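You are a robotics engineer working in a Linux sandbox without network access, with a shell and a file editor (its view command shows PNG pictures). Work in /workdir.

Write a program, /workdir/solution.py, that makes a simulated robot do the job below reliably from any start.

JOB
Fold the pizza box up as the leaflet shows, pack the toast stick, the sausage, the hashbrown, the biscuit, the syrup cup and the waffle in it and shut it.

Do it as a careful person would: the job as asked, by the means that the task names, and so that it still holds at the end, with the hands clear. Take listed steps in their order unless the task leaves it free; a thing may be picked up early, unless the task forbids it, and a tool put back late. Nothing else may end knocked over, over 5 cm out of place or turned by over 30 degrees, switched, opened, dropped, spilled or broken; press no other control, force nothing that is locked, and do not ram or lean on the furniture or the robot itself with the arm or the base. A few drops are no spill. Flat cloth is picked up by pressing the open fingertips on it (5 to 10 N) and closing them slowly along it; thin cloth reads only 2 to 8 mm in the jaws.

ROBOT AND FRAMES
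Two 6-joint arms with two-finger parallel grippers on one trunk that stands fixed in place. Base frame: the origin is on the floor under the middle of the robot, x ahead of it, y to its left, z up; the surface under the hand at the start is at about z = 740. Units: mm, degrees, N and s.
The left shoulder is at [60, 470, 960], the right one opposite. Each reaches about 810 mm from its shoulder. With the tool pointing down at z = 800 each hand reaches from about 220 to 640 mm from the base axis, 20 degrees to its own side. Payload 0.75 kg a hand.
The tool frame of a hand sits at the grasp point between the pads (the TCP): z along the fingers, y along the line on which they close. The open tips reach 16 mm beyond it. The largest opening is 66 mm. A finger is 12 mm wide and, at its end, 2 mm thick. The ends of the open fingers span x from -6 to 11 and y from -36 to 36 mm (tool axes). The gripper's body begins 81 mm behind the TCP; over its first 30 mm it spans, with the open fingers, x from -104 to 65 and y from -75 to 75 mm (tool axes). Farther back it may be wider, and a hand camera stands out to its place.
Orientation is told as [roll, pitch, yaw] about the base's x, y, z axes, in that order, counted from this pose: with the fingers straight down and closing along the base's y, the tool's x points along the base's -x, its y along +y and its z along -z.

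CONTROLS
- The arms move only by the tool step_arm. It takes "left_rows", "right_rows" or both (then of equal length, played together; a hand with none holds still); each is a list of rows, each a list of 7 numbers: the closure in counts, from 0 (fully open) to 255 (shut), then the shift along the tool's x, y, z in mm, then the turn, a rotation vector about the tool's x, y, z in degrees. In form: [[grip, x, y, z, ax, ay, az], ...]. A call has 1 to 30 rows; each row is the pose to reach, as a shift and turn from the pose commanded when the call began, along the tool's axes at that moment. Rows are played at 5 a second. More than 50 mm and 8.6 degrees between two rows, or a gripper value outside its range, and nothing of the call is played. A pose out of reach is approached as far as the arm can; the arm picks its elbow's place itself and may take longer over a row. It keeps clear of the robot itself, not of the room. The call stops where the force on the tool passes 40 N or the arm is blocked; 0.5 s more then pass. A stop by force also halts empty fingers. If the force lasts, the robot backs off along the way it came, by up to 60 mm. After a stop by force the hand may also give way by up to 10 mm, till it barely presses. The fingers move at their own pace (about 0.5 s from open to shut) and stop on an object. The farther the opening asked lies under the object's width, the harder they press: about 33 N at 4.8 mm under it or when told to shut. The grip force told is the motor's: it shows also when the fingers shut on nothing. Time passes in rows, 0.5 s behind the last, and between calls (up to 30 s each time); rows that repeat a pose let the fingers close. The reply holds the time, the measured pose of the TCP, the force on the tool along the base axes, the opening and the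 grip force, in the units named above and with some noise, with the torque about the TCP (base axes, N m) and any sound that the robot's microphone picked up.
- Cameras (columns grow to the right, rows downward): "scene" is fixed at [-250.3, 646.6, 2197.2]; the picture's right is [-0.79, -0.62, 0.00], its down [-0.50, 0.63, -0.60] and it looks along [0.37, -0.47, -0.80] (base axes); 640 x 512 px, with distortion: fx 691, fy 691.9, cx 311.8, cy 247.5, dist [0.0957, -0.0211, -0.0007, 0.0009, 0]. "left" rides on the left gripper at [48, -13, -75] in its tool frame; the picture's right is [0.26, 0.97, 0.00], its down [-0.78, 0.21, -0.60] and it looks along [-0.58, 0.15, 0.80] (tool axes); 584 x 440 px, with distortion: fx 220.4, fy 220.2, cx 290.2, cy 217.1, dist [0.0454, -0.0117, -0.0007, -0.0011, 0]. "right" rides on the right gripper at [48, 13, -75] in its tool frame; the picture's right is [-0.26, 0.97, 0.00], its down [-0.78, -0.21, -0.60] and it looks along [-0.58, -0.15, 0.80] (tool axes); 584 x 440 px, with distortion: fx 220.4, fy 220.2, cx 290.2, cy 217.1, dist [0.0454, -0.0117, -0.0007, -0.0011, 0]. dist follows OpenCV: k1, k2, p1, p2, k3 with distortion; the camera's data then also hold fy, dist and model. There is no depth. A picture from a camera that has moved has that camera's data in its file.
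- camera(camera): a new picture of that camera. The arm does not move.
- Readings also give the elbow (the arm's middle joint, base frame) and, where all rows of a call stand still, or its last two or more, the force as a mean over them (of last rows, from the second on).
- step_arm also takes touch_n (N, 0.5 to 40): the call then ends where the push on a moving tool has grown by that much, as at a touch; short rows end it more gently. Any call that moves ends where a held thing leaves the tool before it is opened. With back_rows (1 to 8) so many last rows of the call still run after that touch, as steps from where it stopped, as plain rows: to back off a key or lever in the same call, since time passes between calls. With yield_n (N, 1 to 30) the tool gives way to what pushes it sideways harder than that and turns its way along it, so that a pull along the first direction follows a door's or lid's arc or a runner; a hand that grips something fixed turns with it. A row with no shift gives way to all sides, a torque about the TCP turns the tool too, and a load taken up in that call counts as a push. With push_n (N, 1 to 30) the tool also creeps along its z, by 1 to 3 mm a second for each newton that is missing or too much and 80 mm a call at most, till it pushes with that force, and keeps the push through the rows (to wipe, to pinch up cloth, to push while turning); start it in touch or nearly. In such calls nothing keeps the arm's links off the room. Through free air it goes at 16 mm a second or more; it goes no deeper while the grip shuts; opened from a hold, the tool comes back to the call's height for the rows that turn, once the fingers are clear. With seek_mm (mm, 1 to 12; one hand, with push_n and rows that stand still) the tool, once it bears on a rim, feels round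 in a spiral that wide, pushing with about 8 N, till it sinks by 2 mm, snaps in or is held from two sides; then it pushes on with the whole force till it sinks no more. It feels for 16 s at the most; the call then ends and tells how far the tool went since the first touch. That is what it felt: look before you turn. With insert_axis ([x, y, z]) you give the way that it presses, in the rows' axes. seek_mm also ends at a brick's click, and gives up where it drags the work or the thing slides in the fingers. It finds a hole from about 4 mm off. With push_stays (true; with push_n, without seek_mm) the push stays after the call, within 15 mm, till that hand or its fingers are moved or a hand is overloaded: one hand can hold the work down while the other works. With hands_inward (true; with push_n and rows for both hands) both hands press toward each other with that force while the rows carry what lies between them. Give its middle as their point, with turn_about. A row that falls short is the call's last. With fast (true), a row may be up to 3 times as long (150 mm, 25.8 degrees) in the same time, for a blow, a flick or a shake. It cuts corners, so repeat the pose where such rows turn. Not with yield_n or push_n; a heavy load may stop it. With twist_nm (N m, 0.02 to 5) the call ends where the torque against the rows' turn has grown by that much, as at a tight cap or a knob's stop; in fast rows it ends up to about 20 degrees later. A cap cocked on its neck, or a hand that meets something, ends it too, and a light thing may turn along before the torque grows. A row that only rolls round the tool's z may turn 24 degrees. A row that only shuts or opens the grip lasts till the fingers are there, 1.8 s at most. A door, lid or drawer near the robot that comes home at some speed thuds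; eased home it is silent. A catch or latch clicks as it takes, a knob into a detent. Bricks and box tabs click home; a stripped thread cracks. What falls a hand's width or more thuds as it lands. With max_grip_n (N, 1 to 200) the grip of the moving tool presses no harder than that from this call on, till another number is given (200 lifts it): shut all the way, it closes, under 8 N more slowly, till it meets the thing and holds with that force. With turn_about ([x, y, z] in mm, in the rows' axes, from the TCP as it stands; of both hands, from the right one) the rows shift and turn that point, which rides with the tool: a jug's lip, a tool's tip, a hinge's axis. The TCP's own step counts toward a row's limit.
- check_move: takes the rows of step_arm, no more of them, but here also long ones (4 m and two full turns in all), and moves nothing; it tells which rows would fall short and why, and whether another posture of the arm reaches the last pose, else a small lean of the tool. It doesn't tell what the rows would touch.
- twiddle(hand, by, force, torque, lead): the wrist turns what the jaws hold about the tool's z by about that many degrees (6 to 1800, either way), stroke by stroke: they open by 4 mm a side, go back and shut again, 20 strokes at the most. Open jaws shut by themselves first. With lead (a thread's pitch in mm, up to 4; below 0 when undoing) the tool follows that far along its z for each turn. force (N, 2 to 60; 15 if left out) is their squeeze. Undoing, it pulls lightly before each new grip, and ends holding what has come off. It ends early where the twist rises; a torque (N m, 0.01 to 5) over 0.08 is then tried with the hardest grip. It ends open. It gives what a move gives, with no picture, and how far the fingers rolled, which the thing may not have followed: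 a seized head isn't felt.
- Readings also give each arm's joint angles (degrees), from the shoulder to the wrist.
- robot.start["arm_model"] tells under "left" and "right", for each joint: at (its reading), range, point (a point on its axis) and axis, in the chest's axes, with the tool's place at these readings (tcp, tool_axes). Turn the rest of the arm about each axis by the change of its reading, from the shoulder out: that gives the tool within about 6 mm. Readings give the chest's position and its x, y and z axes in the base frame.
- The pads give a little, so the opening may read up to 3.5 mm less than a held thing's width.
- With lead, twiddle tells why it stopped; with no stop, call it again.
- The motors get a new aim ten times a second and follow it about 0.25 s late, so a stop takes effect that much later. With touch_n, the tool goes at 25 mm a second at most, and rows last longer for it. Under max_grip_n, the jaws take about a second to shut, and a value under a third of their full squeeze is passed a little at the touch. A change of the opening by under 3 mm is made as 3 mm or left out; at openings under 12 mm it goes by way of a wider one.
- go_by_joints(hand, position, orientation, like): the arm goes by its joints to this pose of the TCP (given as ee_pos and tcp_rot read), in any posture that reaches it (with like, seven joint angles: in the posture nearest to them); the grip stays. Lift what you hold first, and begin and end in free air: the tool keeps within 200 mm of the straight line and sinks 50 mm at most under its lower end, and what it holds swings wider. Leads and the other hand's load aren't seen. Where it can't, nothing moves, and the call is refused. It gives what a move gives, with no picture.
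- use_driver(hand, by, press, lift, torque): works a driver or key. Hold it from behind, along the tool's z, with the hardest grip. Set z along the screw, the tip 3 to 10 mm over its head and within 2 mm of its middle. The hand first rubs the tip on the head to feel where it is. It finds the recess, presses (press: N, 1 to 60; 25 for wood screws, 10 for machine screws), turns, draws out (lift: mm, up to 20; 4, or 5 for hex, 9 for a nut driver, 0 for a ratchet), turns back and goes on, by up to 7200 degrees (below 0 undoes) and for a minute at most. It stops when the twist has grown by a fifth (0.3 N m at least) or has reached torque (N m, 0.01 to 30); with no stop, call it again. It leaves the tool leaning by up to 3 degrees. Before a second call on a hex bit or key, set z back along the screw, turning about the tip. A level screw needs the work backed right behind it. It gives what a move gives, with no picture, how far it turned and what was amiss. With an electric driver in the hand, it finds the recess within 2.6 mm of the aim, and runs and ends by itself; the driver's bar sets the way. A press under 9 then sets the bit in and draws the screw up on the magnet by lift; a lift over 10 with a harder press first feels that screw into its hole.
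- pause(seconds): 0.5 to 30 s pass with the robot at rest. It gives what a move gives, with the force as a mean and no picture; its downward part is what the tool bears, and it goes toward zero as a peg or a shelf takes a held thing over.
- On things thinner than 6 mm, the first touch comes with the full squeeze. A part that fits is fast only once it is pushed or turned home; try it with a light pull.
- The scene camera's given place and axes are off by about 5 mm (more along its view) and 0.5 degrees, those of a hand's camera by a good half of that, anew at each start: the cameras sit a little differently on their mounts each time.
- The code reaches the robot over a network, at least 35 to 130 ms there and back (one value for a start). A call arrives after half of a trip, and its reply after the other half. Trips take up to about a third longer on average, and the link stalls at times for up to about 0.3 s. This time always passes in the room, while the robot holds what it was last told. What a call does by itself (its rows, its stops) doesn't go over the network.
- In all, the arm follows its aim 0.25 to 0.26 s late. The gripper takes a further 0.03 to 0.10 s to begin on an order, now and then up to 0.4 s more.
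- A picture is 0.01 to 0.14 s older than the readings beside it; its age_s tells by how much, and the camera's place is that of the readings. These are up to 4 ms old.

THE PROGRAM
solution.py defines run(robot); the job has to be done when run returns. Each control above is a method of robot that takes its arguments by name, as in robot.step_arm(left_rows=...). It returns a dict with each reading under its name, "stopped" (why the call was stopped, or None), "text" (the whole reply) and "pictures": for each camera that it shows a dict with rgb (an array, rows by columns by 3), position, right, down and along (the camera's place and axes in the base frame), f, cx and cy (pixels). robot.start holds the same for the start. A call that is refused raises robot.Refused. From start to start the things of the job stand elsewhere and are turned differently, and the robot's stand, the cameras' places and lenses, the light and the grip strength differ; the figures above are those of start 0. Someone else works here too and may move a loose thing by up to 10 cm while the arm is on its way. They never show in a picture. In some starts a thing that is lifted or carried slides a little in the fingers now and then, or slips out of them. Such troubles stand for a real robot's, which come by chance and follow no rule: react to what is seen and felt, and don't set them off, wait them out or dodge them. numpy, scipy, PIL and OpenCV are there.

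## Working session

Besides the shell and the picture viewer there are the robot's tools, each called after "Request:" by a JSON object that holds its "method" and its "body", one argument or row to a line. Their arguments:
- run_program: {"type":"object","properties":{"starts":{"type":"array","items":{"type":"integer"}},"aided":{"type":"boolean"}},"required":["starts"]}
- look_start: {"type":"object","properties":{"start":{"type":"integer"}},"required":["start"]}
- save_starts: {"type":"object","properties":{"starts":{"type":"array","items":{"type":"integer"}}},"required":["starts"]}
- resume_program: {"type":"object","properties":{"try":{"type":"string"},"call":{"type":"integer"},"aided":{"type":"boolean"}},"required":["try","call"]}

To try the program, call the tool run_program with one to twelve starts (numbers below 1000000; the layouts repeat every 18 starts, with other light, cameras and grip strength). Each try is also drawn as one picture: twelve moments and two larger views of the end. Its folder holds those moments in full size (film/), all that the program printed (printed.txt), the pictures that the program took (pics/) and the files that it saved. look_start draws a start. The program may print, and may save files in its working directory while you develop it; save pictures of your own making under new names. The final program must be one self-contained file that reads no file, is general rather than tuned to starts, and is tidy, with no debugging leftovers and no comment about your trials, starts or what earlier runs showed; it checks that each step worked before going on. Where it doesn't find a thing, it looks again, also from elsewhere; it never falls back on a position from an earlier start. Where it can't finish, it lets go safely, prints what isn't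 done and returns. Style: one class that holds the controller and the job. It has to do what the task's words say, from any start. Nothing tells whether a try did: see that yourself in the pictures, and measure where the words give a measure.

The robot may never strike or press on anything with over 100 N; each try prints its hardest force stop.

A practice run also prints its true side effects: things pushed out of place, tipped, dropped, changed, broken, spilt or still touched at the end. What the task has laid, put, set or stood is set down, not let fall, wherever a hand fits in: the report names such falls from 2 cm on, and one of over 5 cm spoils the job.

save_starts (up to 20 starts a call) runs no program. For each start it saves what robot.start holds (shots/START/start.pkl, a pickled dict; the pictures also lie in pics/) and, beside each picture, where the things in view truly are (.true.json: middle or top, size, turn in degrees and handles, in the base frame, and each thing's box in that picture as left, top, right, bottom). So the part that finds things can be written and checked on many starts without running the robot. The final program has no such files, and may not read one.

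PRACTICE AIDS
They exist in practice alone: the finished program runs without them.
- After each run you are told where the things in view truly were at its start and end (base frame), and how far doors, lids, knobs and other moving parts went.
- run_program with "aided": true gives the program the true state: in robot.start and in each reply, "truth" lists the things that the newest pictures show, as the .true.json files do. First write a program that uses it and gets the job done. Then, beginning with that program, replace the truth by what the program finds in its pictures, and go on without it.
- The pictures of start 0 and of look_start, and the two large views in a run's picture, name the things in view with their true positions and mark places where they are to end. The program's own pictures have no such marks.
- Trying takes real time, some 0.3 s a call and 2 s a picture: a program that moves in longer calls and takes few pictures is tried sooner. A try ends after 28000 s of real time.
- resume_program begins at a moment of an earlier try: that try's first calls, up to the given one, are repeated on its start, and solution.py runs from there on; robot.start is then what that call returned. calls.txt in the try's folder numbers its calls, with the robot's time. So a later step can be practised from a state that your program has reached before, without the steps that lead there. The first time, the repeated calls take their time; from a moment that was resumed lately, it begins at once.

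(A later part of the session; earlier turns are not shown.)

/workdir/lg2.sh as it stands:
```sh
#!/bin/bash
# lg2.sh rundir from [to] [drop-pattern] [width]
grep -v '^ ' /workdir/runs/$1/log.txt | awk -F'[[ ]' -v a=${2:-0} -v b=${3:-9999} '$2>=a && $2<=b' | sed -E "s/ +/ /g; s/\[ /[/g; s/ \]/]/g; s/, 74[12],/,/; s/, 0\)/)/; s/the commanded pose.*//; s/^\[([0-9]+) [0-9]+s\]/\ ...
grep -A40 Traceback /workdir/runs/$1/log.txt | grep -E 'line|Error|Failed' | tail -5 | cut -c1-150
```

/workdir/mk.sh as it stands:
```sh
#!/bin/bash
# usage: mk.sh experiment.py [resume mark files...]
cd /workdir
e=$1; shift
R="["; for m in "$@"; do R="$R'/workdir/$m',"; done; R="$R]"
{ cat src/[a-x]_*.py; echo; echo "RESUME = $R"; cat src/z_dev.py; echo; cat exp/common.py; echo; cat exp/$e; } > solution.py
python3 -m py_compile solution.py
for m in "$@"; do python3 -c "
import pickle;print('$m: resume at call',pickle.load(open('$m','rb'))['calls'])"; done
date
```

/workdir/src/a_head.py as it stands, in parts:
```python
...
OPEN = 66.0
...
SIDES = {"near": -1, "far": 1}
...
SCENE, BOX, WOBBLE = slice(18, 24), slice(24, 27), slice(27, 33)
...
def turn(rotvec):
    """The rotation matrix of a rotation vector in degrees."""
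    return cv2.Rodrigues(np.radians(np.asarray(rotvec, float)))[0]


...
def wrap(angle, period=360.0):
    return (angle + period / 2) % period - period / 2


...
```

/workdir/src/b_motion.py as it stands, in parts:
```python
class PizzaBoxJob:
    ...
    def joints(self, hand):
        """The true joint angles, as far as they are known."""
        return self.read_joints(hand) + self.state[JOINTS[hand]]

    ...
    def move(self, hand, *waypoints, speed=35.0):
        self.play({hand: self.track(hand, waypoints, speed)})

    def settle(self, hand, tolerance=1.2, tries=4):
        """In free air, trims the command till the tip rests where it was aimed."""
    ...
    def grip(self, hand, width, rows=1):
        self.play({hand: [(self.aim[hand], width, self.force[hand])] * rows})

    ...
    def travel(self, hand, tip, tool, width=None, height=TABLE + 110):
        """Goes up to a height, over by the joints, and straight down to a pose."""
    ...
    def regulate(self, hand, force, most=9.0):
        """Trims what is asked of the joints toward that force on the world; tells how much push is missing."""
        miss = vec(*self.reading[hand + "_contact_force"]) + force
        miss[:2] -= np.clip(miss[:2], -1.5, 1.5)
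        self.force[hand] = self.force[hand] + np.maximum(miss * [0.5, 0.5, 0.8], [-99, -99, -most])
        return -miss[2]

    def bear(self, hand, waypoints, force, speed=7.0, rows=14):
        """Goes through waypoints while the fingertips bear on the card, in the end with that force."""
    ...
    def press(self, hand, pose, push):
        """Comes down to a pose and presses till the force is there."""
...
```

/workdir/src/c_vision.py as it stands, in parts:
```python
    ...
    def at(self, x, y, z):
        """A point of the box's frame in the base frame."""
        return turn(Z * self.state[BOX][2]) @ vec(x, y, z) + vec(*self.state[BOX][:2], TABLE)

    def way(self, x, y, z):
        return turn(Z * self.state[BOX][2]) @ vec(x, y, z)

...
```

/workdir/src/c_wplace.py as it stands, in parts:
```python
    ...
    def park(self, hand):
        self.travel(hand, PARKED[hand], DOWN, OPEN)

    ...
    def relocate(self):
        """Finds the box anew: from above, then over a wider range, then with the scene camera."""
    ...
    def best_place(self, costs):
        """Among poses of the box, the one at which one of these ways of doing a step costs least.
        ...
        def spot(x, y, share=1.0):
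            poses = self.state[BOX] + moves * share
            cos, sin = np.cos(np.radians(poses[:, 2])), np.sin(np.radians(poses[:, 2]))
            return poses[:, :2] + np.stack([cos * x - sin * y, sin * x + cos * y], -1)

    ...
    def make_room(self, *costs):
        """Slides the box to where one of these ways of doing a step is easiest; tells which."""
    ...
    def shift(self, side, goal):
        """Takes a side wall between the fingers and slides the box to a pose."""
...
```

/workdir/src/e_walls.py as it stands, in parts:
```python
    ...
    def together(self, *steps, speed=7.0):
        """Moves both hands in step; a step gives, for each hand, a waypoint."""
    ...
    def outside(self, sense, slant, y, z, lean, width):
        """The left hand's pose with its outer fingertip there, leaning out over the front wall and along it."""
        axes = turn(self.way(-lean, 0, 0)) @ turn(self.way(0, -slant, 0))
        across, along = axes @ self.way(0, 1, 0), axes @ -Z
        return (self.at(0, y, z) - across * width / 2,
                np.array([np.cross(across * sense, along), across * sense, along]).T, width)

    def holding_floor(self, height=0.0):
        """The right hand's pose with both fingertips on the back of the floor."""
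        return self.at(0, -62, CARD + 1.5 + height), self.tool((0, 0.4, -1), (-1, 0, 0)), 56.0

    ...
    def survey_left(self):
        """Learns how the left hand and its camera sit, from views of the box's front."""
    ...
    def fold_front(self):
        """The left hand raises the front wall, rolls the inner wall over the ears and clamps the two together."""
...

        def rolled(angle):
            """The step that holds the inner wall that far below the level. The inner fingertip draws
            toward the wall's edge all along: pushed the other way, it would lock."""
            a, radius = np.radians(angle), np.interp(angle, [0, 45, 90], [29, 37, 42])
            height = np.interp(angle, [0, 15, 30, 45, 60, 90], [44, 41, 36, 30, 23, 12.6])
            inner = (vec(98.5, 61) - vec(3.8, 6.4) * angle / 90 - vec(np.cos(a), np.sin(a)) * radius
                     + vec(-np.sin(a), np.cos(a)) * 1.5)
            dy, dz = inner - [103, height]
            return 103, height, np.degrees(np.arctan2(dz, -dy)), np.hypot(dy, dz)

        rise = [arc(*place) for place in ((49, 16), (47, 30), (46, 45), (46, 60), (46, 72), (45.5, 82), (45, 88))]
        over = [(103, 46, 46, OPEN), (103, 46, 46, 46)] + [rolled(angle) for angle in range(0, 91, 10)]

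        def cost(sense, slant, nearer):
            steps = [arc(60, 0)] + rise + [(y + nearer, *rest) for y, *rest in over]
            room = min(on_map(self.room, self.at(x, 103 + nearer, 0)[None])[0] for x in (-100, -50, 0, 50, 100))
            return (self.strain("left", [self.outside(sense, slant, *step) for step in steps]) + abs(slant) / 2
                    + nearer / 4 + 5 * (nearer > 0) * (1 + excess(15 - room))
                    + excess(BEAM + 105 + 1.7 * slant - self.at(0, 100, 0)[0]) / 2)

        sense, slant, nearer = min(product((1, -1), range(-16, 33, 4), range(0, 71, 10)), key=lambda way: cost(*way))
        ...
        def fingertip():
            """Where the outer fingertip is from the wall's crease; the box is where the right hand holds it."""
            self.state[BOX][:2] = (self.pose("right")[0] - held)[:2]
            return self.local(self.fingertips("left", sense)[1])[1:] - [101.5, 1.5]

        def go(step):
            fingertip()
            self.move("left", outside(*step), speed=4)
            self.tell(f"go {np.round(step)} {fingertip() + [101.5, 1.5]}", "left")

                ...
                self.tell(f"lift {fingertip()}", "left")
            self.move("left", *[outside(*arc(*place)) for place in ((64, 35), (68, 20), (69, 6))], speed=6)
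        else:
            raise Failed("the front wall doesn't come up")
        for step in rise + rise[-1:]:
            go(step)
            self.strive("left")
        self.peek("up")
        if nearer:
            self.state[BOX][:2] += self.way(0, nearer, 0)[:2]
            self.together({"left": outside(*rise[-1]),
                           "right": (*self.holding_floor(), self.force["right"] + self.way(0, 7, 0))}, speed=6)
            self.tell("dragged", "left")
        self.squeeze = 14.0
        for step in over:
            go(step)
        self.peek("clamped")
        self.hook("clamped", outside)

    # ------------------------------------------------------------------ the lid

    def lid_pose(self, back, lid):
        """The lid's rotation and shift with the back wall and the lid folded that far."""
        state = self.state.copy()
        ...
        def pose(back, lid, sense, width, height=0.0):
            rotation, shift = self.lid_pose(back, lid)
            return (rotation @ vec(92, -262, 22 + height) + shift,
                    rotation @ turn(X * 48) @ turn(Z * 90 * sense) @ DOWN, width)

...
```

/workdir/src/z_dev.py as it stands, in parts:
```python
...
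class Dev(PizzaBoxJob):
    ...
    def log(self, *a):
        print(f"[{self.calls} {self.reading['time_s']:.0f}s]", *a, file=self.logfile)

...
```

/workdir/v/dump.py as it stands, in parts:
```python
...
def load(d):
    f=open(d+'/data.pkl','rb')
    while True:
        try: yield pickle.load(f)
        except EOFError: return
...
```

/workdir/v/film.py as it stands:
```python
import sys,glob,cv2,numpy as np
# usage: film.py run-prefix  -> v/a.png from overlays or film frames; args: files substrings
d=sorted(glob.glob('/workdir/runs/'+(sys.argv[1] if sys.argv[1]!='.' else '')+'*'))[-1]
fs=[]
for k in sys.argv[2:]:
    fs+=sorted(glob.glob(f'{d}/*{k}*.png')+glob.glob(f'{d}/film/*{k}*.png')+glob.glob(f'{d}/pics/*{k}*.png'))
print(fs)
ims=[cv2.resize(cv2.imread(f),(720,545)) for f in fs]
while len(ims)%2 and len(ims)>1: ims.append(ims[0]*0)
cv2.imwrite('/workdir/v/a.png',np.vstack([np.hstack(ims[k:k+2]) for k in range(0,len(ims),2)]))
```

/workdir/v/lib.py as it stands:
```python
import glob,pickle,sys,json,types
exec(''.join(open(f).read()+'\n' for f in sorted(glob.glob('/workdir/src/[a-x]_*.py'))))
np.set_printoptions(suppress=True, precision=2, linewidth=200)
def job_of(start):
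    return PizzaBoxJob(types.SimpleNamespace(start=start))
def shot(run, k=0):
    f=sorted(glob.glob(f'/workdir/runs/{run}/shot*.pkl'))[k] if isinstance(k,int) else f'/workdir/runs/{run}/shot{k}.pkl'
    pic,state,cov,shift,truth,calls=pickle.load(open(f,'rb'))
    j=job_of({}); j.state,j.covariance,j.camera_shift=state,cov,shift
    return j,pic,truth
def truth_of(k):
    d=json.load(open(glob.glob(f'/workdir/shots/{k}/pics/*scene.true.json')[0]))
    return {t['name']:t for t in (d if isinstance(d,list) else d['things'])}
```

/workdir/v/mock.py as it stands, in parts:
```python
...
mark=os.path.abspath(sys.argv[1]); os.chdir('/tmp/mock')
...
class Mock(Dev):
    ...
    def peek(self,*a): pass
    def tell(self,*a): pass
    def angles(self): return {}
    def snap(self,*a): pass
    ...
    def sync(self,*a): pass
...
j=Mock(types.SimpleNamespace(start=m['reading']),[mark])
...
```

View /workdir/v/a.png

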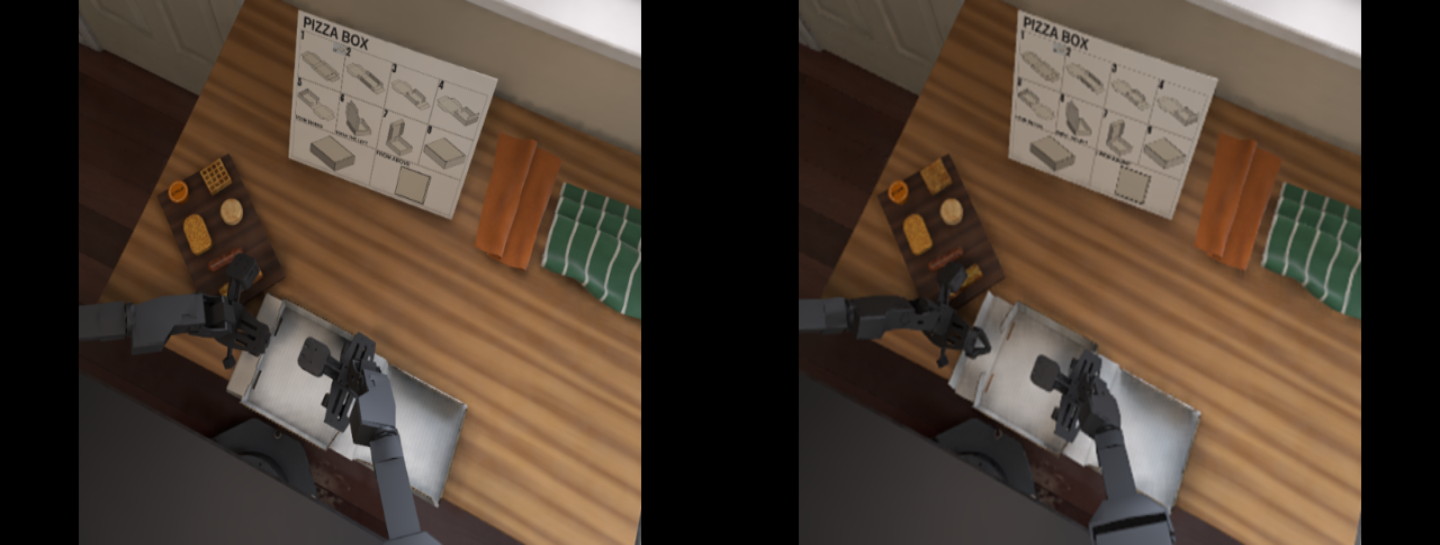

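```bash
cd /workdir && python3 - <<'E'
s=open('src/e_walls.py').read()
a=s.index('        def rolled(angle):'); b=s.index('        rise = [arc')
s=s[:a]+s[b:]
s=s.replace('''        over = [(103, 46, 46, OPEN), (103, 46, 46, 46)] + [rolled(angle) for angle in range(0, 91, 10)]
''','''        over = [(103, 46, 46, OPEN), (103, 46, 46, 44), (103, 46, 25, 39), (103, 46, 0, 39), (103, 8, 0, 10)]
''')
a=s.index('        self.squeeze = 14.0\n'); b=s.index('    # ------------------------------------------------------------------ the lid')
s=s[:a]+'''        self.hook("up")
        self.squeeze = 14.0
        for step in over[:2]:
            go(step)
        wall, height = fingertip() + [101.5, 1.5]
        self.effort["left"][:] = 0
        self.move("left", *[outside(wall + 2.5, height, *step[2:]) for step in over[2:4]], speed=4)
        self.tell("level", "left")
        push = 5.0
        for _ in range(24):
            before, height = height, fingertip()[1] + 1.5
            push = np.clip(push + (2.5 if before - height < 1.5 else -1.5 * (before - height > 4)), 4, 32)
            width = np.interp(height - 2, [20, 24, 28, 34, 40, 46], [9, 17, 24, 31, 36, 39])
            self.squeeze = 8.0
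            self.move("left", (*outside(wall + 2.5, max(height - 3, 5), 0, width + 1), -Z * push), speed=2)
            self.tell(f"wipe {push} {fingertip() + [101.5, 1.5]}", "left")
            if "click" in self.reading["text"] or height < 7.5:
                break
        self.hook("clamped", outside, wall, fingertip)

'''+s[b:]
open('src/e_walls.py','w').write(s)
E
cat > exp/e17.py <<'E'
def home(j):
    def turned(spot):
        a = spot(0, 1) - spot(0, 0)
        yaw = np.degrees(np.arctan2(-a[:, 0], a[:, 1])) % 360
        return 3 * np.where(yaw > 270, 0, yaw) + 0.2 * np.linalg.norm(spot(0, -80) - [400, -400], axis=1)
    j.relocate()
    for k in range(5):
        if -40 < wrap(j.state[BOX][2]) < 40: break
        goal, wall, _ = j.best_place([turned])
        j.shift(wall, goal); j.relocate(); j.tell("shifted")

def experiment(j):
    j.sync("right"); j.cheat = True
    home(j)
    j.make_room(j.front_cost)
    for side in SIDES:
        j.shift(side, j.state[BOX].copy())
    j.relocate(); j.tell("ready")
    j.park("right")
    j.survey_left()
    j.mark("ready")
    def hook(name, outside=None, wall=None, fingertip=None):
        if name == "up":
            j.snap("scene"); j.mark("up"); return
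        j.snap("left", "wiped"); j.snap("scene")
        def top(): return j.angles().get("top", 0)
        for squeeze in (8.0, 12.0, 6.0):
            if top() > 84: break
            j.move("left", outside(wall + 1.5, 8, 0, 17), speed=3); j.tell("loosened", "left")
            j.move("left", (*outside(wall + 1.5, 24, 0, 17), Z * 5), speed=4); j.tell("raised", "left")
            j.squeeze = squeeze
            j.grip("left", 0, rows=6); j.tell(f"shut {squeeze}", "left")
            for push in (8, 13, 18, 23, 28, 32, 35):
                h = fingertip()[1] + 1.5
                if h < 7.5: break
                j.move("left", (*outside(wall + 1, max(h - 3, 5), 0, 0), -Z * push), speed=1); j.tell(f"stroke {push}", "left")
        j.snap("left", "seated"); j.snap("scene")
        h = fingertip()[1] + 1.5
        j.move("left", outside(wall + 1, h, 0, 0), speed=1); j.tell("eased", "left")
        j.move("left", outside(wall + 9, h + 1, 0, 26), speed=3); j.tell("loose", "left")
        j.move("left", outside(wall + 14, 70, 0, 40), outside(130, 90, 20, 40), speed=12); j.tell("left off", "left")
        j.snap("left", "off")
        j.move("right", j.holding_floor(80), speed=12); j.peek("right off")
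        j.outside_ = outside
    j.hook = hook
    j.fold_front()
    j.park("left"); j.relocate(); j.snap('scene'); j.tell("latched")
E
./mk.sh e17.py runs/050_start12/mark_flap.pkl && timeout 500 python3 v/mock.py runs/050_start12/mark_flap.pkl; tail -5 /tmp/mock/log.txt | cut -c1-200; cat v/mock.py | head -70
```

```text
runs/050_start12/mark_flap.pkl: resume at call 483
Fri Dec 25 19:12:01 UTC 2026
calls 586 time 1251
[502 1093s] place [-60. 204.   6.] 37 11 now 275 room 17
[507 1107s] place [0. 0. 0.] 11 11 now 11 room 17
[517 1131s] MARK ready call 517
[517 1131s] front 1 4 0 12.603652080316772
[537 1166s] MARK up call 537
"""Dry run of solution.py: ideal arms, no pictures. usage: mock.py mark.pkl [seed]"""
import sys,os,types,pickle,random
os.makedirs('/tmp/mock',exist_ok=True)
mark=os.path.abspath(sys.argv[1]); os.chdir('/tmp/mock')
random.seed(int(sys.argv[2]) if len(sys.argv)>2 else 0)
exec(open('/workdir/solution.py').read())
class Mock(Dev):
    def call(self, control, **a):
        r=dict(self.reading,stopped=None,text=''); self.calls+=1
        for h in HANDS:
            if control=='step_arm' and h+'_rows' in a:
                rows=a[h+'_rows']; assert 1<=len(rows)<=30
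                r['time_s']+=0.2*len(rows)+0.5
                q=self.aim[h]-self.state[JOINTS[h]]; tip,tool=forward(h,q)
                r[h+'_ee_pos']=list(tip-tool@TIP); r[h+'_tcp_rot']=list(to_rpy(tool)); r[h+'_joint angles']=list(np.insert(q,2,0))
                r[h+'_contact_force']=list(-self.force[h])
                w=OPEN*(1-rows[-1][0]/255)
                r[h+'_width']=min(OPEN,max(w+(9 if 28<w<58 and random.random()<0.9 else 0),2.5))
        if control=='pause': r['time_s']+=a['seconds']
        self.reading=r; return r
    def look(self,camera='right'): self.covariance=np.diag(np.minimum(np.diag(self.covariance),1))
    def peek(self,*a): pass
    def tell(self,*a): pass
    def angles(self): return {}
    def snap(self,*a): pass
    def get_ready(self): pass
    def sync(self,*a): pass
    def survey_left(self): pass
m=pickle.load(open(mark,'rb'))
j=Mock(types.SimpleNamespace(start=m['reading']),[mark])
try: experiment(j)
except Exception: print(traceback.format_exc()[-900:])
print('calls',j.calls,'time',round(j.reading['time_s']))
```

Request:
{"method": "resume_program", "body": {
  "try": "050_start12",
  "call": 483,
  "aided": true
}}

```text
start 12: the program ran to its end; ended at 1356 s after 157 calls; force stops 0; side effects: none; picture: runs/058_start12/film.png
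truly, at the start (base frame, mm): pizza box middle [543.0, -251.0, 741.0], turned -175.0 degrees; toast stick middle [453.0, 91.0, 762.0], turned -35.0 degrees; pizza box inside top [543.0, -253.0, 743.0], turned -175.0 degrees; sausage middle [481.0, 145.0, 762.0], turned -40.0 degrees; hashbrown middle [501.0, 230.0, 760.0], turned 51.0 degrees; biscuit middle [573.0, 176.0, 764.0], turned -37.0 degrees; syrup cup middle [558.0, 306.0, 763.0], turned -37.0 degrees; waffle middle [625.0, 246.0, 760.0], turned -34.0 degrees; pizza box right front ear middle [410.0, -134.0, 741.0], turned to -0.0 degrees (shut 90.0, open 0.0); serving board middle [522.0, 183.0, 746.0], turned -37.0 degrees; pizza box inner wall middle [528.0, -64.0, 741.0], turned to -0.0 degrees (shut 90.0, open 0.0); pizza box wall top middle [531.0, -94.0, 741.0], turned to -0.0 degrees (shut 90.0, open 0.0); pizza box front wall middle [533.0, -123.0, 741.0], turned to -0.0 degrees (shut 90.0, open 0.0); pizza box right side middle [420.0, -261.0, 741.0], turned to 0.0 degrees (shut 90.0, open 0.0); pizza box left front ear middle [656.0, -114.0, 741.0], turned to -0.0 degrees (shut 90.0, open 0.0); pizza box right back ear middle [431.0, -388.0, 741.0], turned to 0.0 degrees (shut 90.0, open 0.0)
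truly, at the end (base frame, mm): pizza box middle [350.0, -126.0, 741.0], turned -175.0 degrees; toast stick middle [453.0, 91.0, 762.0], turned -35.0 degrees; pizza box inside top [350.0, -127.0, 743.0], turned -175.0 degrees; sausage middle [481.0, 145.0, 762.0], turned -40.0 degrees; hashbrown middle [501.0, 230.0, 760.0], turned 51.0 degrees; biscuit middle [573.0, 176.0, 764.0], turned -37.0 degrees; syrup cup middle [558.0, 306.0, 763.0], turned -37.0 degrees; waffle middle [625.0, 246.0, 760.0], turned -34.0 degrees; pizza box left back ear middle [429.0, -227.0, 770.0], turned to 72.0 degrees (shut 90.0, open 0.0); pizza box right back ear middle [287.0, -238.0, 771.0], turned to 71.6 degrees (shut 90.0, open 0.0); pizza box left side middle [448.0, -118.0, 768.0], turned to 85.8 degrees (shut 90.0, open 0.0); pizza box back wall middle [360.0, -253.0, 742.0], turned to 0.0 degrees (shut 90.0, open 0.0); pizza box right side middle [251.0, -134.0, 768.0], turned to 82.8 degrees (shut 90.0, open 0.0); pizza box inner wall middle [341.0, -14.0, 800.0], turned to 71.4 degrees (shut 90.0, open 0.0); pizza box left lid wing middle [458.0, -373.0, 762.0], turned to 101.4 degrees (shut 90.0, open 0.0); pizza box left front ear middle [411.0, -19.0, 770.0], turned to 83.9 degrees (shut 90.0, open 0.0)
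truly, parts that move: pizza box right front ear turns from 90 (shut) to 0 (open) degrees: -0 at the start, -0 to 101.2 on the way, 90 at the end; pizza box inner wall turns from 90 (shut) to 0 (open) degrees: -0 at the start, -0 to 121.1 on the way, 71.4 at the end; pizza box wall top turns from 90 (shut) to 0 (open) degrees: -0 at the start, -0 to 60.6 on the way, 34.2 at the end; pizza box front wall turns from 90 (shut) to 0 (open) degrees: -0 at the start, -0 to 92.4 on the way, 50.8 at the end; pizza box right side turns from 90 (shut) to 0 (open) degrees: 0 at the start, 0 to 89.8 on the way, 82.8 at the end; pizza box left front ear turns from 90 (shut) to 0 (open) degrees: -0 at the start, -0 to 102.9 on the way, 83.9 at the end; pizza box right back ear turns from 90 (shut) to 0 (open) degrees: 0 at the start, 0 to 72 on the way, 71.6 at the end; pizza box lid flap turns from 90 (shut) to 0 (open) degrees: 96.7 at the start, 96.5 to 96.7 on the way, 96.5 at the end
```

```bash
cd /workdir && ./lg2.sh 058_start12 573 640 'NBE|FBE|FW|NW|flap|back|lid' 200 | sed -E 's/ \([0-9]+,-?[0-9]+,-?[0-9]+\)//'
```

```text
575 feel 165.0 [65.1 3.1] err [0.9 1.6 -0.3] w 66.0 gf 0.0 F [-0.3 0. 0.6] NFE=79 inner=44 top=24 front=22 FFE=79
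576 feel 162.0 [61.5 3.2] err [0.4 1.1 -0.2] w 66.0 gf 0.1 F [1.1 -1.1 -0.6] NFE=79 inner=44 top=24 front=22 FFE=79
577 feel 159.0 [59.4 3.2] err [-0.3 1.9 -0.3] w 66.0 gf 0.0 F [-0.9 0.6 -0.3] NFE=79 inner=44 top=24 front=22 FFE=79
578 feel 156.0 [56.7 2.9] err [0.6 2.2 -0.6] w 66.0 gf 0.2 F [-0.2 0.4 0.] NFE=79 inner=44 top=24 front=22 FFE=79
579 feel 153.0 [52.9 3.] err [1. 1.4 -0.3] w 66.0 gf 0.1 F [0.7 0.1 -0.1] NFE=79 inner=44 top=24 front=22 FFE=79
580 feel 150.0 [49.7 3.] err [0.5 1.1 -0.5] w 66.0 gf 0.1 F [1.2 -1.9 0.1] NFE=79 inner=44 top=24 front=22 FFE=79
581 go [149. 15. 33. 66.] [149.3 14.7] err [0.9 0.7 -0.3] w 66.0 gf 0.1 F [1.8 -1.3 -0.8] NFE=79 inner=44 top=24 front=22 FFE=79
582 go [142. 25. 34. 66.] [145.4 21.7] err [0.6 3.1 -3.5] w 66.0 gf 0.1 F [0.2 -0.9 -1.] NFE=79 inner=44 top=24 front=30 FFE=79
583 go [134. 34. 35. 66.] [136.4 31.2] err [0.7 2.2 -3.1] w 66.0 gf 0.0 F [1.3 -1. -4.] NFE=79 inner=44 top=24 front=44 FFE=79
584 go [124. 41. 37. 66.] [125.4 39.2] err [1. 0.8 -2.2] w 66.0 gf 0.0 F [0.5 2. -2.1] NFE=82 inner=44 top=24 front=59 FFE=82
585 go [116. 45. 39. 66.] [117.6 45.1] err [0.7 1.7 -0.3] w 66.0 gf 0.1 F [-1.2 3.8 -3.5] NFE=85 inner=44 top=24 front=72 FFE=85
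586 go [108. 47. 40. 66.] [106.2 50.1] err [0.3 -1.6 3.8] w 66.0 gf 0.1 F [-0. 2.5 -2.2] NFE=90 inner=44 top=24 front=88 FFE=89
587 go [103. 46. 42. 66.] [102.1 50.] err [0.9 -0.9 3.6] w 66.0 gf 0.1 F [-1.4 4.7 2.] NFE=101 inner=44 top=24 front=92 FFE=103
588 go [103. 46. 42. 66.] [102.2 50.] err [1. -0.8 3.7] w 66.0 gf 0.1 F [-0.6 4.9 0.9] NFE=101 inner=44 top=24 front=92 FFE=102
588 up err [0.5 -0.9 -0.1] w 56.7 gf 0.0 F [-0.5 -0.9 18.5] NFE=101 inner=44 top=24 front=92 FFE=102
589 MARK up call 589
590 go [103. 46. 46. 66.] [102.5 45.5] err [0.3 -0.5 -0.6] w 66.0 gf 0.0 F [1.2 2.2 0.9] NFE=94 inner=44 top=24 front=91 FFE=94
591 go [103 46 46 44] [104. 42.9] err [-1.6 0.8 -3.1] w 44.3 gf 0.2 F [-0.6 2.6 1.] NFE=91 inner=48 top=27 front=89 FFE=91
592 level err [5.2 -1.9 16.6] w 37.8 gf 0.0 F [-3.8 9.4 8.2] NFE=94 inner=76 top=22 front=91 FFE=94
593 wipe 7.5 [107.8 59.6] err [4.9 1.8 3.5] w 39.1 gf 1.0 F [2.9 -3.6 3.2] NFE=89 inner=72 top=30 front=87 FFE=90
594 wipe 10.0 [108.3 57.6] err [5. 2.2 1.1] w 39.1 gf 0.8 F [2.9 -4.8 5.3] NFE=89 inner=75 top=30 front=87 FFE=89
595 wipe 10.0 [109.3 52.5] err [5. 3.1 -2.1] w 39.4 gf 0.8 F [1.9 -1.9 3.9] NFE=89 inner=86 top=28 front=88 FFE=89
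596 wipe 8.5 [109.1 49.1] err [4.9 3.2 -0.4] w 38.8 gf 0.1 F [-0.1 3.3 5.3] NFE=90 inner=89 top=30 front=89 FFE=90
597 wipe 8.5 [109.8 45.1] err [4.7 3.7 -1.] w 39.1 gf 0.8 F [0.3 1.9 5.1] NFE=90 inner=91 top=33 front=88 FFE=90
598 wipe 7.0 [109.6 42.] err [4. 2.7 -0.] w 39.4 gf 1.7 F [-0. 4.1 1.8] NFE=89 inner=93 top=35 front=88 FFE=89
599 wipe 7.0 [107.4 40.9] err [3.5 1.2 2.] w 36.3 gf 0.6 F [0.6 -1.1 4.2] NFE=89 inner=93 top=37 front=88 FFE=89
600 wipe 9.5 [107.2 40.4] err [3.3 0.5 2.6] w 36.3 gf 0.3 F [0.3 -1.2 3.6] NFE=89 inner=93 top=38 front=88 FFE=89
601 wipe 12.0 [108.3 35.9] err [2.9 1.1 -1.4] w 36.9 gf 0.8 F [2.8 -3.1 4.6] NFE=89 inner=97 top=39 front=88 FFE=89
602 wipe 10.5 [107. 33.3] err [1.8 0.4 0.5] w 32.2 gf 1.4 F [-0.5 3. 6.2] NFE=89 inner=101 top=41 front=89 FFE=89
603 wipe 10.5 [106.1 31.2] err [1.7 -0.4 1.1] w 28.8 gf 2.0 F [2. -4.3 3.1] NFE=89 inner=104 top=42 front=89 FFE=89
604 NOTE ['stopped in row 4 (left hand): the held thing left the tool; 
605 wipe 10.5 [106. 29.] err [1.5 -0.2 0.8] w 25.7 gf 1.5 F [1.6 -3. 3.5] NFE=90 inner=108 top=44 front=89 FFE=90
606 NOTE ['stopped in row 4 (left hand): the held thing left the tool; 
607 wipe 10.5 [106.3 25.3] err [0.8 0.4 -0.6] w 22.6 gf 1.1 F [-1. 1.6 5.1] NFE=90 inner=112 top=47 front=89 FFE=90
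608 wipe 10.5 [107. 18.1] err [-1.1 1.3 -4.2] w 16.1 gf 1.8 F [0.4 0.1 4.3] NFE=90 inner=119 top=51 front=90 FFE=90
609 NOTE ['stopped in row 7 (left hand): the held thing left the tool; 
610 wipe 9.0 [107.7 15.2] err [-1. 0.5 0.1] w 11.2 gf 3.7 F [0.6 -0.2 5.] NFE=90 inner=120 top=56 front=90 FFE=90
611 wipe 9.0 [109.5 7.] err [-1.4 2.4 -5.2] w 11.2 gf 3.5 F [0.8 -1.7 2.1] NFE=90 inner=120 top=56 front=90 FFE=90
612 wipe 7.5 [108.3 6.5] err [-0.6 1.1 1.5] w 11.2 gf 3.5 F [0.5 -0.8 11.] NFE=90 inner=120 top=57 front=90 FFE=90
615 loosened err [0.3 0.7 -0.9] w 17.1 gf 1.1 F [0.8 -0.3 0.1] inner=119 top=52 front=90 FFE=90 far=88
616 raised err [2.3 -0.8 1.8] w 17.7 gf 2.8 F [1.4 -2.4 -2.] (353,-130,749,4,4) inner=118 top=51 front=90 FFE=90 far=88
617 shut 8.0 err [4.6 0.8 2.] w 11.5 gf 7.3 F [0.4 3.1 -3.1] (354,-131,749,4,4) inner=121 top=55 front=90 FFE=90 far=88
618 stroke 8 err [-3.4 5.9 -12.4] w 8.7 gf 6.9 F [0.5 -0.2 -0.5] inner=120 top=60 front=90 FFE=90 far=88
619 stroke 13 err [-1.1 3.9 -1.2] w 9.0 gf 7.1 F [-2.3 5.5 9.3] inner=119 top=60 front=90 FFE=90 far=88
620 loosened err [-0.1 1.3 0.1] w 16.7 gf 1.7 F [0.1 1.3 -0.5] inner=118 top=53 front=90 FFE=90 far=88
621 raised err [0.8 0.9 -1.2] w 17.1 gf 2.3 F [3.2 -6.2 0.6] (352,-129,749,4,4) inner=118 top=52 front=90 FFE=90 far=88
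622 shut 12.0 err [4. 3. -2.] w 9.0 gf 13.1 F [3.4 -3.2 0.] (354,-130,749,3,4) inner=120 top=59 front=90 FFE=90 far=88
623 stroke 8 err [-3.2 5.2 -10.] w 8.7 gf 12.1 F [0.8 -1.1 -0.4] inner=119 top=60 front=90 FFE=90 far=88
624 stroke 13 err [-1.8 3.3 0.5] w 8.7 gf 12.3 F [-2.2 3.9 14.3] inner=119 top=61 front=90 FFE=90 far=88
625 loosened err [-1.2 1.8 -0.3] w 16.1 gf 2.5 F [-1.6 4.6 -0.5] inner=118 top=53 front=90 FFE=90 far=88
626 raised err [0.1 0.9 -1.5] w 16.1 gf 2.5 F [2.3 -5.4 -2.] (352,-129,749,4,4) inner=118 top=53 front=90 FFE=90 far=88
627 shut 6.0 err [1.7 2.2 -3.1] w 12.1 gf 4.0 F [2.2 -1.9 0.4] (352,-130,748,4,4) inner=120 top=55 front=90 FFE=90 far=88
628 stroke 8 err [-2.6 5.6 -9.3] w 9.3 gf 3.8 F [1. -1.3 -0.5] inner=120 top=60 front=90 FFE=90 far=88
629 stroke 13 err [-0.6 2.9 0.8] w 9.0 gf 3.7 F [-2.6 6.3 14.4] inner=119 top=60 front=90 FFE=90 far=88
632 eased err [0.9 0. 0.2] w 9.3 gf 4.3 F [1.7 -4.1 -0.2] inner=119 top=60 front=90 FFE=90 far=88
633 loose err [1. 0.9 1.2] w 26.7 gf 1.8 F [-1.4 4.7 -0.2] inner=109 top=49 front=89 FFE=90 far=88
634 left off err [0.8 1.9 -4.3] w 41.5 gf 0.9 F [1.8 -2.8 -1.1] (350,-115,757,5,8) inner=72 top=34 front=67 FFE=87 far=86
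636 right off err [8.8 4.5 13.1] w 56.7 gf 0.2 F [-0.9 0.9 -1.] inner=71 top=34 front=51 FFE=84 far=86
639 look right 147/3 d [-3.7 -2.6 -0.9] 
640 latched err [3.5 -0.1 13.1] w 65.7 gf 0.1 F [1. -0.7 -1.3] inner=71 near=83 FFE=84 far=86
640 MARK end call 640
```

```bash
cd /workdir && python3 - <<'E'
s=open('src/e_walls.py').read()
a=s.index('        self.hook("up")\n'); b=s.index('    # ------------------------------------------------------------------ the lid')
s=s[:a]+'''        self.hook("up")
        self.squeeze = 14.0
        self.effort["left"][:] = 0
        for step in over[:2]:
            go(step)
        wall, height = fingertip() + [101.5, 1.5]
        for first in (46, 34, 22, 10):
            self.move("left", *[(*outside(wall + 2.5, 44, lean, 39), -Z * 2) for lean in np.linspace(first - 2, max(first - 12, 0), 6)], speed=4)
            self.tell(f"level {fingertip() + [101.5, 1.5]}", "left")
        self.squeeze = 8.0
        for width in (34, 29, 24, 19, 14, 11):
            self.move("left", (*outside(wall + 2.5, 36 + width / 5, 0, width), -Z * 3), speed=1)
            self.tell(f"close {fingertip() + [101.5, 1.5]}", "left")
        self.hook("clamped", outside, wall, fingertip)

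'''+s[b:]
open('src/e_walls.py','w').write(s)
s=open('exp/e17.py').read()
a=s.index('        j.snap("left", "wiped")'); b=s.index('        j.snap("left", "seated")')
s=s[:a]+'''        def top(): return j.angles().get("top", 0)
        y = fingertip()[0] + 101.5
        for squeeze in (6.0, 9.0, 12.0):
            j.squeeze = squeeze
            j.grip("left", 0, rows=5); j.tell(f"shut {squeeze}", "left")
            start = fingertip()[1] + 1.5
            for push in range(int(squeeze * 1.3), 38, 3):
                h = fingertip()[1] + 1.5
                if h < max(start - 6, 8) or top() > 86: break
                try:
                    j.move("left", (*outside(y, h - 1, 0, 0), -Z * push), speed=0.4); j.tell(f"stroke {push} {fingertip() + [101.5, 1.5]}", "left")
                except Failed as e:
                    j.log(e); break
        if top() < 84:
            h = fingertip()[1] + 1.5
            j.move("left", (*outside(y, h, 0, 0), -Z * 3), speed=0.5)
            j.squeeze = 4.0; j.grip("left", 0, rows=3); j.tell("soft", "left")
            j.move("right", j.holding_floor(70), speed=12)
            for x, lean, sense in ((80, 55, -1), (80, 55, 1), (-80, 55, -1), (80, 65, -1)):
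                tool = turn(j.way(lean, 0, 0)) @ j.tool(-Z, X * sense)
                try:
                    j.move("right", (j.at(x, 20, 85), tool, 0), speed=20)
                    j.move("right", (j.at(x, y - 5, 72), tool, 0), speed=10); j.settle("right"); j.tell(f"over {x} {lean} {sense}")
                    j.snap("right", "over"); j.snap("scene")
                    for push in (0, 4, 8, 12, 16, 20, 25):
                        j.move("right", (j.at(x, y - 5, 56), tool, 0, -Z * push), speed=2); j.tell(f"press {push}")
                    j.move("right", (j.at(x, y - 5, 72), tool, 0), speed=3); j.tell("off")
                    j.move("right", (j.at(x, 0, 90), tool, 0), speed=15)
                    break
                except Failed as e:
                    j.log(x, lean, sense, e)
                    j.move("right", (j.pose("right")[0] + j.way(0, -40, 10), j.pose("right")[1], 0), speed=15)
'''+s[b:]
s=s.replace('''j.move("right", j.holding_floor(80), speed=12); j.peek("right off")''','''j.travel("right", *j.holding_floor(80)); j.peek("right off")''')
open('exp/e17.py','w').write(s)
E
./mk.sh e17.py runs/050_start12/mark_flap.pkl && timeout 500 python3 v/mock.py runs/050_start12/mark_flap.pkl; tail -5 /tmp/mock/log.txt | cut -c1-200
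```

```text
runs/050_start12/mark_flap.pkl: resume at call 483
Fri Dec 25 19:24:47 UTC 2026
calls 594 time 1283
[502 1093s] place [-60. 204.   6.] 37 11 now 275 room 17
[507 1107s] place [0. 0. 0.] 11 11 now 11 room 17
[517 1131s] MARK ready call 517
[517 1131s] front 1 4 0 12.603652080316772
[537 1166s] MARK up call 537
```

Request:
{"method": "resume_program", "body": {
  "try": "050_start12",
  "call": 483,
  "aided": true
}}

```text
start 12: the program ran to its end; ended at 1231 s after 90 calls; force stops 1, the hardest at 40 N; side effects: go box is still touched; go box front is still touched; picture: runs/059_start12/film.png
truly, at the start (base frame, mm): pizza box middle [543.0, -251.0, 741.0], turned -175.0 degrees; toast stick middle [453.0, 91.0, 762.0], turned -35.0 degrees; pizza box inside top [543.0, -253.0, 743.0], turned -175.0 degrees; sausage middle [481.0, 145.0, 762.0], turned -40.0 degrees; hashbrown middle [501.0, 230.0, 760.0], turned 51.0 degrees; biscuit middle [573.0, 176.0, 764.0], turned -37.0 degrees; syrup cup middle [558.0, 306.0, 763.0], turned -37.0 degrees; waffle middle [625.0, 246.0, 760.0], turned -34.0 degrees; pizza box right front ear middle [410.0, -134.0, 741.0], turned to -0.0 degrees (shut 90.0, open 0.0); serving board middle [522.0, 183.0, 746.0], turned -37.0 degrees; pizza box inner wall middle [528.0, -64.0, 741.0], turned to -0.0 degrees (shut 90.0, open 0.0); pizza box wall top middle [531.0, -94.0, 741.0], turned to -0.0 degrees (shut 90.0, open 0.0); pizza box front wall middle [533.0, -123.0, 741.0], turned to -0.0 degrees (shut 90.0, open 0.0); pizza box right side middle [420.0, -261.0, 741.0], turned to 0.0 degrees (shut 90.0, open 0.0); pizza box left front ear middle [656.0, -114.0, 741.0],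 turned to -0.0 degrees (shut 90.0, open 0.0); pizza box right back ear middle [431.0, -388.0, 741.0], turned to 0.0 degrees (shut 90.0, open 0.0)
truly, at the end (base frame, mm): pizza box middle [365.0, -130.0, 741.0], turned -176.0 degrees; toast stick middle [453.0, 91.0, 762.0], turned -35.0 degrees; pizza box inside top [366.0, -132.0, 743.0], turned -176.0 degrees; sausage middle [481.0, 145.0, 762.0], turned -40.0 degrees; hashbrown middle [501.0, 230.0, 760.0], turned 51.0 degrees; biscuit middle [573.0, 176.0, 764.0], turned -37.0 degrees; syrup cup middle [558.0, 306.0, 763.0], turned -37.0 degrees; waffle middle [625.0, 246.0, 760.0], turned -34.0 degrees; pizza box inner wall middle [359.0, -24.0, 816.0], turned to 43.6 degrees (shut 90.0, open 0.0); pizza box wall top middle [358.0, -7.0, 793.0], turned to 24.0 degrees (shut 90.0, open 0.0); pizza box front wall middle [358.0, -18.0, 766.0], turned to 65.2 degrees (shut 90.0, open 0.0); pizza box back wall middle [374.0, -258.0, 742.0], turned to 0.2 degrees (shut 90.0, open 0.0); pizza box right front ear middle [286.0, -33.0, 773.0], turned to 83.0 degrees (shut 90.0, open 0.0); pizza box left back ear middle [445.0, -232.0, 772.0], turned to 73.8 degrees (shut 90.0, open 0.0); pizza box right back ear middle [298.0, -242.0, 773.0], turned to 71.8 degrees (shut 90.0, open 0.0); pizza box left front ear middle [431.0, -25.0, 772.0], turned to 83.9 degrees (shut 90.0, open 0.0)
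truly, parts that move: pizza box right front ear turns from 90 (shut) to 0 (open) degrees: -0 at the start, -0 to 94.5 on the way, 83 at the end; pizza box inner wall turns from 90 (shut) to 0 (open) degrees: -0 at the start, -0 to 74.4 on the way, 43.6 at the end; pizza box wall top turns from 90 (shut) to 0 (open) degrees: -0 at the start, -0 to 27.8 on the way, 24 at the end; pizza box front wall turns from 90 (shut) to 0 (open) degrees: -0 at the start, -0 to 91.2 on the way, 65.2 at the end; pizza box right side turns from 90 (shut) to 0 (open) degrees: 0 at the start, 0 to 89.8 on the way, 83 at the end; pizza box left front ear turns from 90 (shut) to 0 (open) degrees: -0 at the start, -0 to 95.7 on the way, 83.9 at the end; pizza box right back ear turns from 90 (shut) to 0 (open) degrees: 0 at the start, 0 to 72 on the way, 71.8 at the end; pizza box lid flap turns from 90 (shut) to 0 (open) degrees: 96.7 at the start, 96.5 to 96.7 on the way, 96.5 at the end
on the tool passed its limit at 40 N (the readings are from after the stop); the commanded pose is now the measured one
```

```bash
cd /workdir && ./lg2.sh 059_start12 562 640 'NBE|FBE|FW|NW|flap|back|lid' 200; python3 - <<'E'
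exec(open('/workdir/v/lib.py').read())
f=open('runs/059_start12/data.pkl','rb'); D=[]
try:
    while 1: D.append(pickle.load(f))
except EOFError: pass
for r,a,c,aim,force,tr,st in D[-7:]:
    print(round(r['time_s']), r['left_joint angles'], aim['left']-st[:6], r['left_ee_pos'], r['left_contact_force'], r['left_elbow'])
E
python3 v/film.py 059 11_ >/dev/null
```

```text
562 feel 150.0 [49.5 0.9] err [-0.4 0.9 -0.6] w 66.0 gf 0.0 F [0.2 0.1 -0.7] (360,-146,4) NFE=78 inner=44 top=25 front=16 FFE=79
563 go [149. 15. 33. 66.] [149.9 12.] err [-1.2 1.2 -3.1] w 66.0 gf 0.1 F [0. 1.6 -0.4] (360,-146,4) NFE=78 inner=44 top=25 front=18 FFE=79
564 go [142. 25. 34. 66.] [143. 22.8] err [1.3 0.6 -2.4] w 66.0 gf 0.2 F [0.4 -1.5 -2.7] (360,-146,4) NFE=78 inner=44 top=25 front=32 FFE=79
565 go [134. 34. 35. 66.] [137.8 30.4] err [1.3 3.7 -3.8] w 66.0 gf 0.0 F [0.1 2.6 -1.6] (360,-146,4) NFE=78 inner=44 top=25 front=41 FFE=79
566 go [124. 41. 37. 66.] [123.6 41.9] err [1.3 -0.9 0.5] w 66.0 gf 0.0 F [1.3 -0.1 -4.3] (360,-146,4) NFE=82 inner=44 top=25 front=62 FFE=83
567 go [116. 45. 39. 66.] [116.7 47.1] err [1.4 1. 1.8] w 66.0 gf 0.1 F [0.5 2.8 -2.9] (360,-146,4) NFE=85 inner=44 top=25 front=72 FFE=86
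568 go [108. 47. 40. 66.] [107.3 49.8] err [1.5 -0.4 3.4] w 66.0 gf 0.0 F [-0.9 3.7 -0.4] (360,-146,4) NFE=88 inner=44 top=25 front=84 FFE=88
569 go [103. 46. 42. 66.] [101.2 50.5] err [1.5 -1.8 4.3] w 66.0 gf 0.1 F [-0.5 4.2 0.4] (360,-146,4) NFE=94 inner=44 top=24 front=91 FFE=96
570 go [103. 46. 42. 66.] [102.4 49.7] err [0.3 -0.5 3.3] w 66.0 gf 0.1 F [-0.1 4.3 0.1] (360,-146,4) NFE=92 inner=44 top=24 front=90 FFE=92
570 up err [1.2 -0.9 -0.3] w 57.4 gf 0.1 F [-0.3 -0.9 21.2] (360,-146,4) NFE=92 inner=44 top=24 front=90 FFE=92
571 NOTE ['stopped in row 7 (right hand): the force on the tool passed its limit at 40 N (the readings are from after the stop); 
573 Traceback (most recent call last):
573 MARK end call 573
  File "solution.py", line 1176, in together
  File "solution.py", line 362, in play
  File "solution.py", line 383, in send
    raise Failed("the arm stopped short: " + (stop or "out of reach"))
<run_path>.Failed: the arm stopped short: stopped in row 7 (right hand): the force on the tool passed its limit at 40 N (the readings are from after t
1220 [52.3, 40.7, 0.0, 87.1, 42.0, 29.3, 18.7] [52.61 40.5  86.59 41.52 29.49 19.33] [357.8, -22.0, 801.0] [-0.1, 2.6, -1.6] [207.0, 280.1, 1148.9]
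1222 [52.8, 40.7, 0.0, 85.2, 43.0, 29.3, 18.6] [52.84 40.48 85.6  43.53 29.38 18.06] [358.8, -35.0, 813.1] [1.3, 0.0, -4.3] [205.0, 278.1, 1149.0]
1223 [52.9, 40.7, 0.0, 84.7, 45.9, 29.1, 16.1] [53.03 40.8  84.82 46.27 28.92 15.94] [359.5, -41.1, 818.9] [0.3, 2.8, -2.9] [205.0, 278.1, 1149.0]
1225 [53.1, 41.2, 0.0, 83.9, 49.5, 28.4, 13.5] [53.17 41.34 84.22 49.6  28.27 13.11] [360.3, -49.4, 822.3] [-1.1, 3.6, -0.4] [205.9, 276.0, 1146.9]
1226 [53.3, 41.5, 0.0, 83.8, 52.4, 27.4, 10.8] [53.24 41.77 83.93 52.17 27.79 10.82] [360.7, -54.9, 823.4] [-0.8, 4.2, 0.4] [205.9, 274.8, 1145.0]
1227 [53.2, 41.5, 0.0, 83.8, 51.9, 27.9, 10.8] [53.24 41.78 83.91 52.14 27.79 10.85] [359.5, -53.9, 822.5] [-0.4, 4.3, 0.1] [205.9, 274.8, 1145.0]
1229 [51.5, 38.7, 0.0, 91.4, 59.4, 26.7, 1.3] [50.58 36.71 94.04 61.51 26.7  -1.39] [354.7, -25.0, 814.4] [-2.5, 5.2, -0.4] [205.9, 287.1, 1157.0]
```

View /workdir/runs/059_start12/film.png

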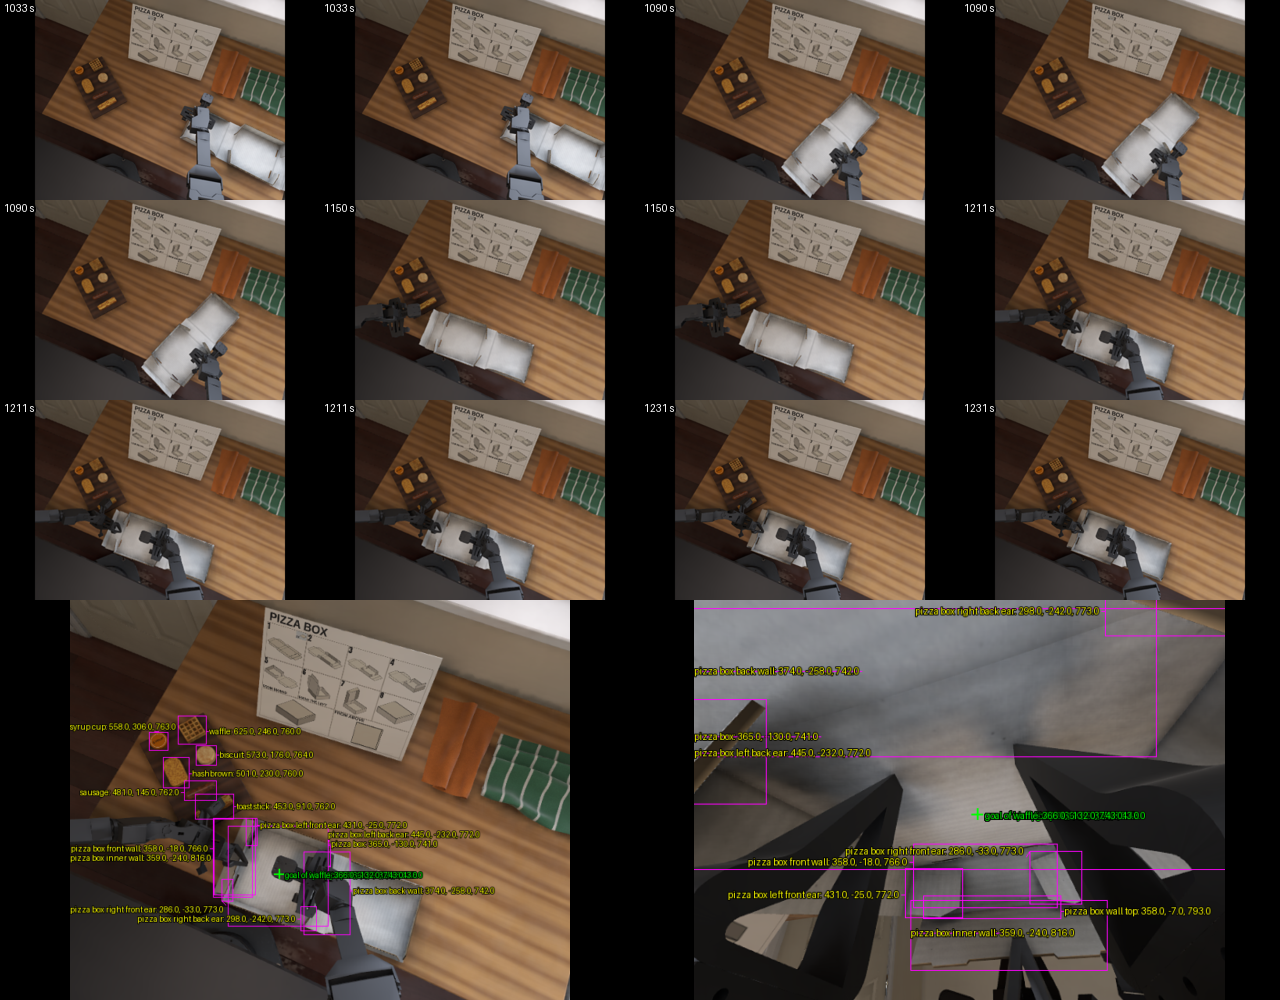

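```bash
cd /workdir && python3 - <<'E'
s=open('src/e_walls.py').read()
a=s.index('        if nearer:\n'); b=s.index('        self.hook("up")')
s=s[:a]+'''        if nearer:
            self.bear("right", [self.holding_floor()], -Z * 8)
            for _ in range(nearer // 10):
                self.state[BOX][:2] += self.way(0, 10, 0)[:2]
                self.together({"left": outside(*rise[-1]),
                               "right": (*self.holding_floor(), self.force["right"] * Z + self.way(0, 5, 0))}, speed=3)
                self.regulate("right", -Z * 8)
                self.tell("dragged")
            fingertip()
            self.aim["right"] = self.joints("right")
            self.force["right"] = np.zeros(3)
            self.press("right", self.holding_floor(), 18)
            self.tell("dragged", "left")
            go(rise[-1])
'''+s[b:]
open('src/e_walls.py','w').write(s)
E
./mk.sh e17.py runs/050_start12/mark_flap.pkl && timeout 500 python3 v/mock.py runs/050_start12/mark_flap.pkl; grep -h " front [-0-9]" runs/05[789]*/log.txt
```

```text
runs/050_start12/mark_flap.pkl: resume at call 483
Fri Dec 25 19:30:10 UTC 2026
calls 594 time 1283
[535 1166s] front 1 8 30 28.76826578018271
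[535 1168s] front 1 8 0 19.44520052098923
[535 1167s] front 1 0 40 25.08122950895833
```

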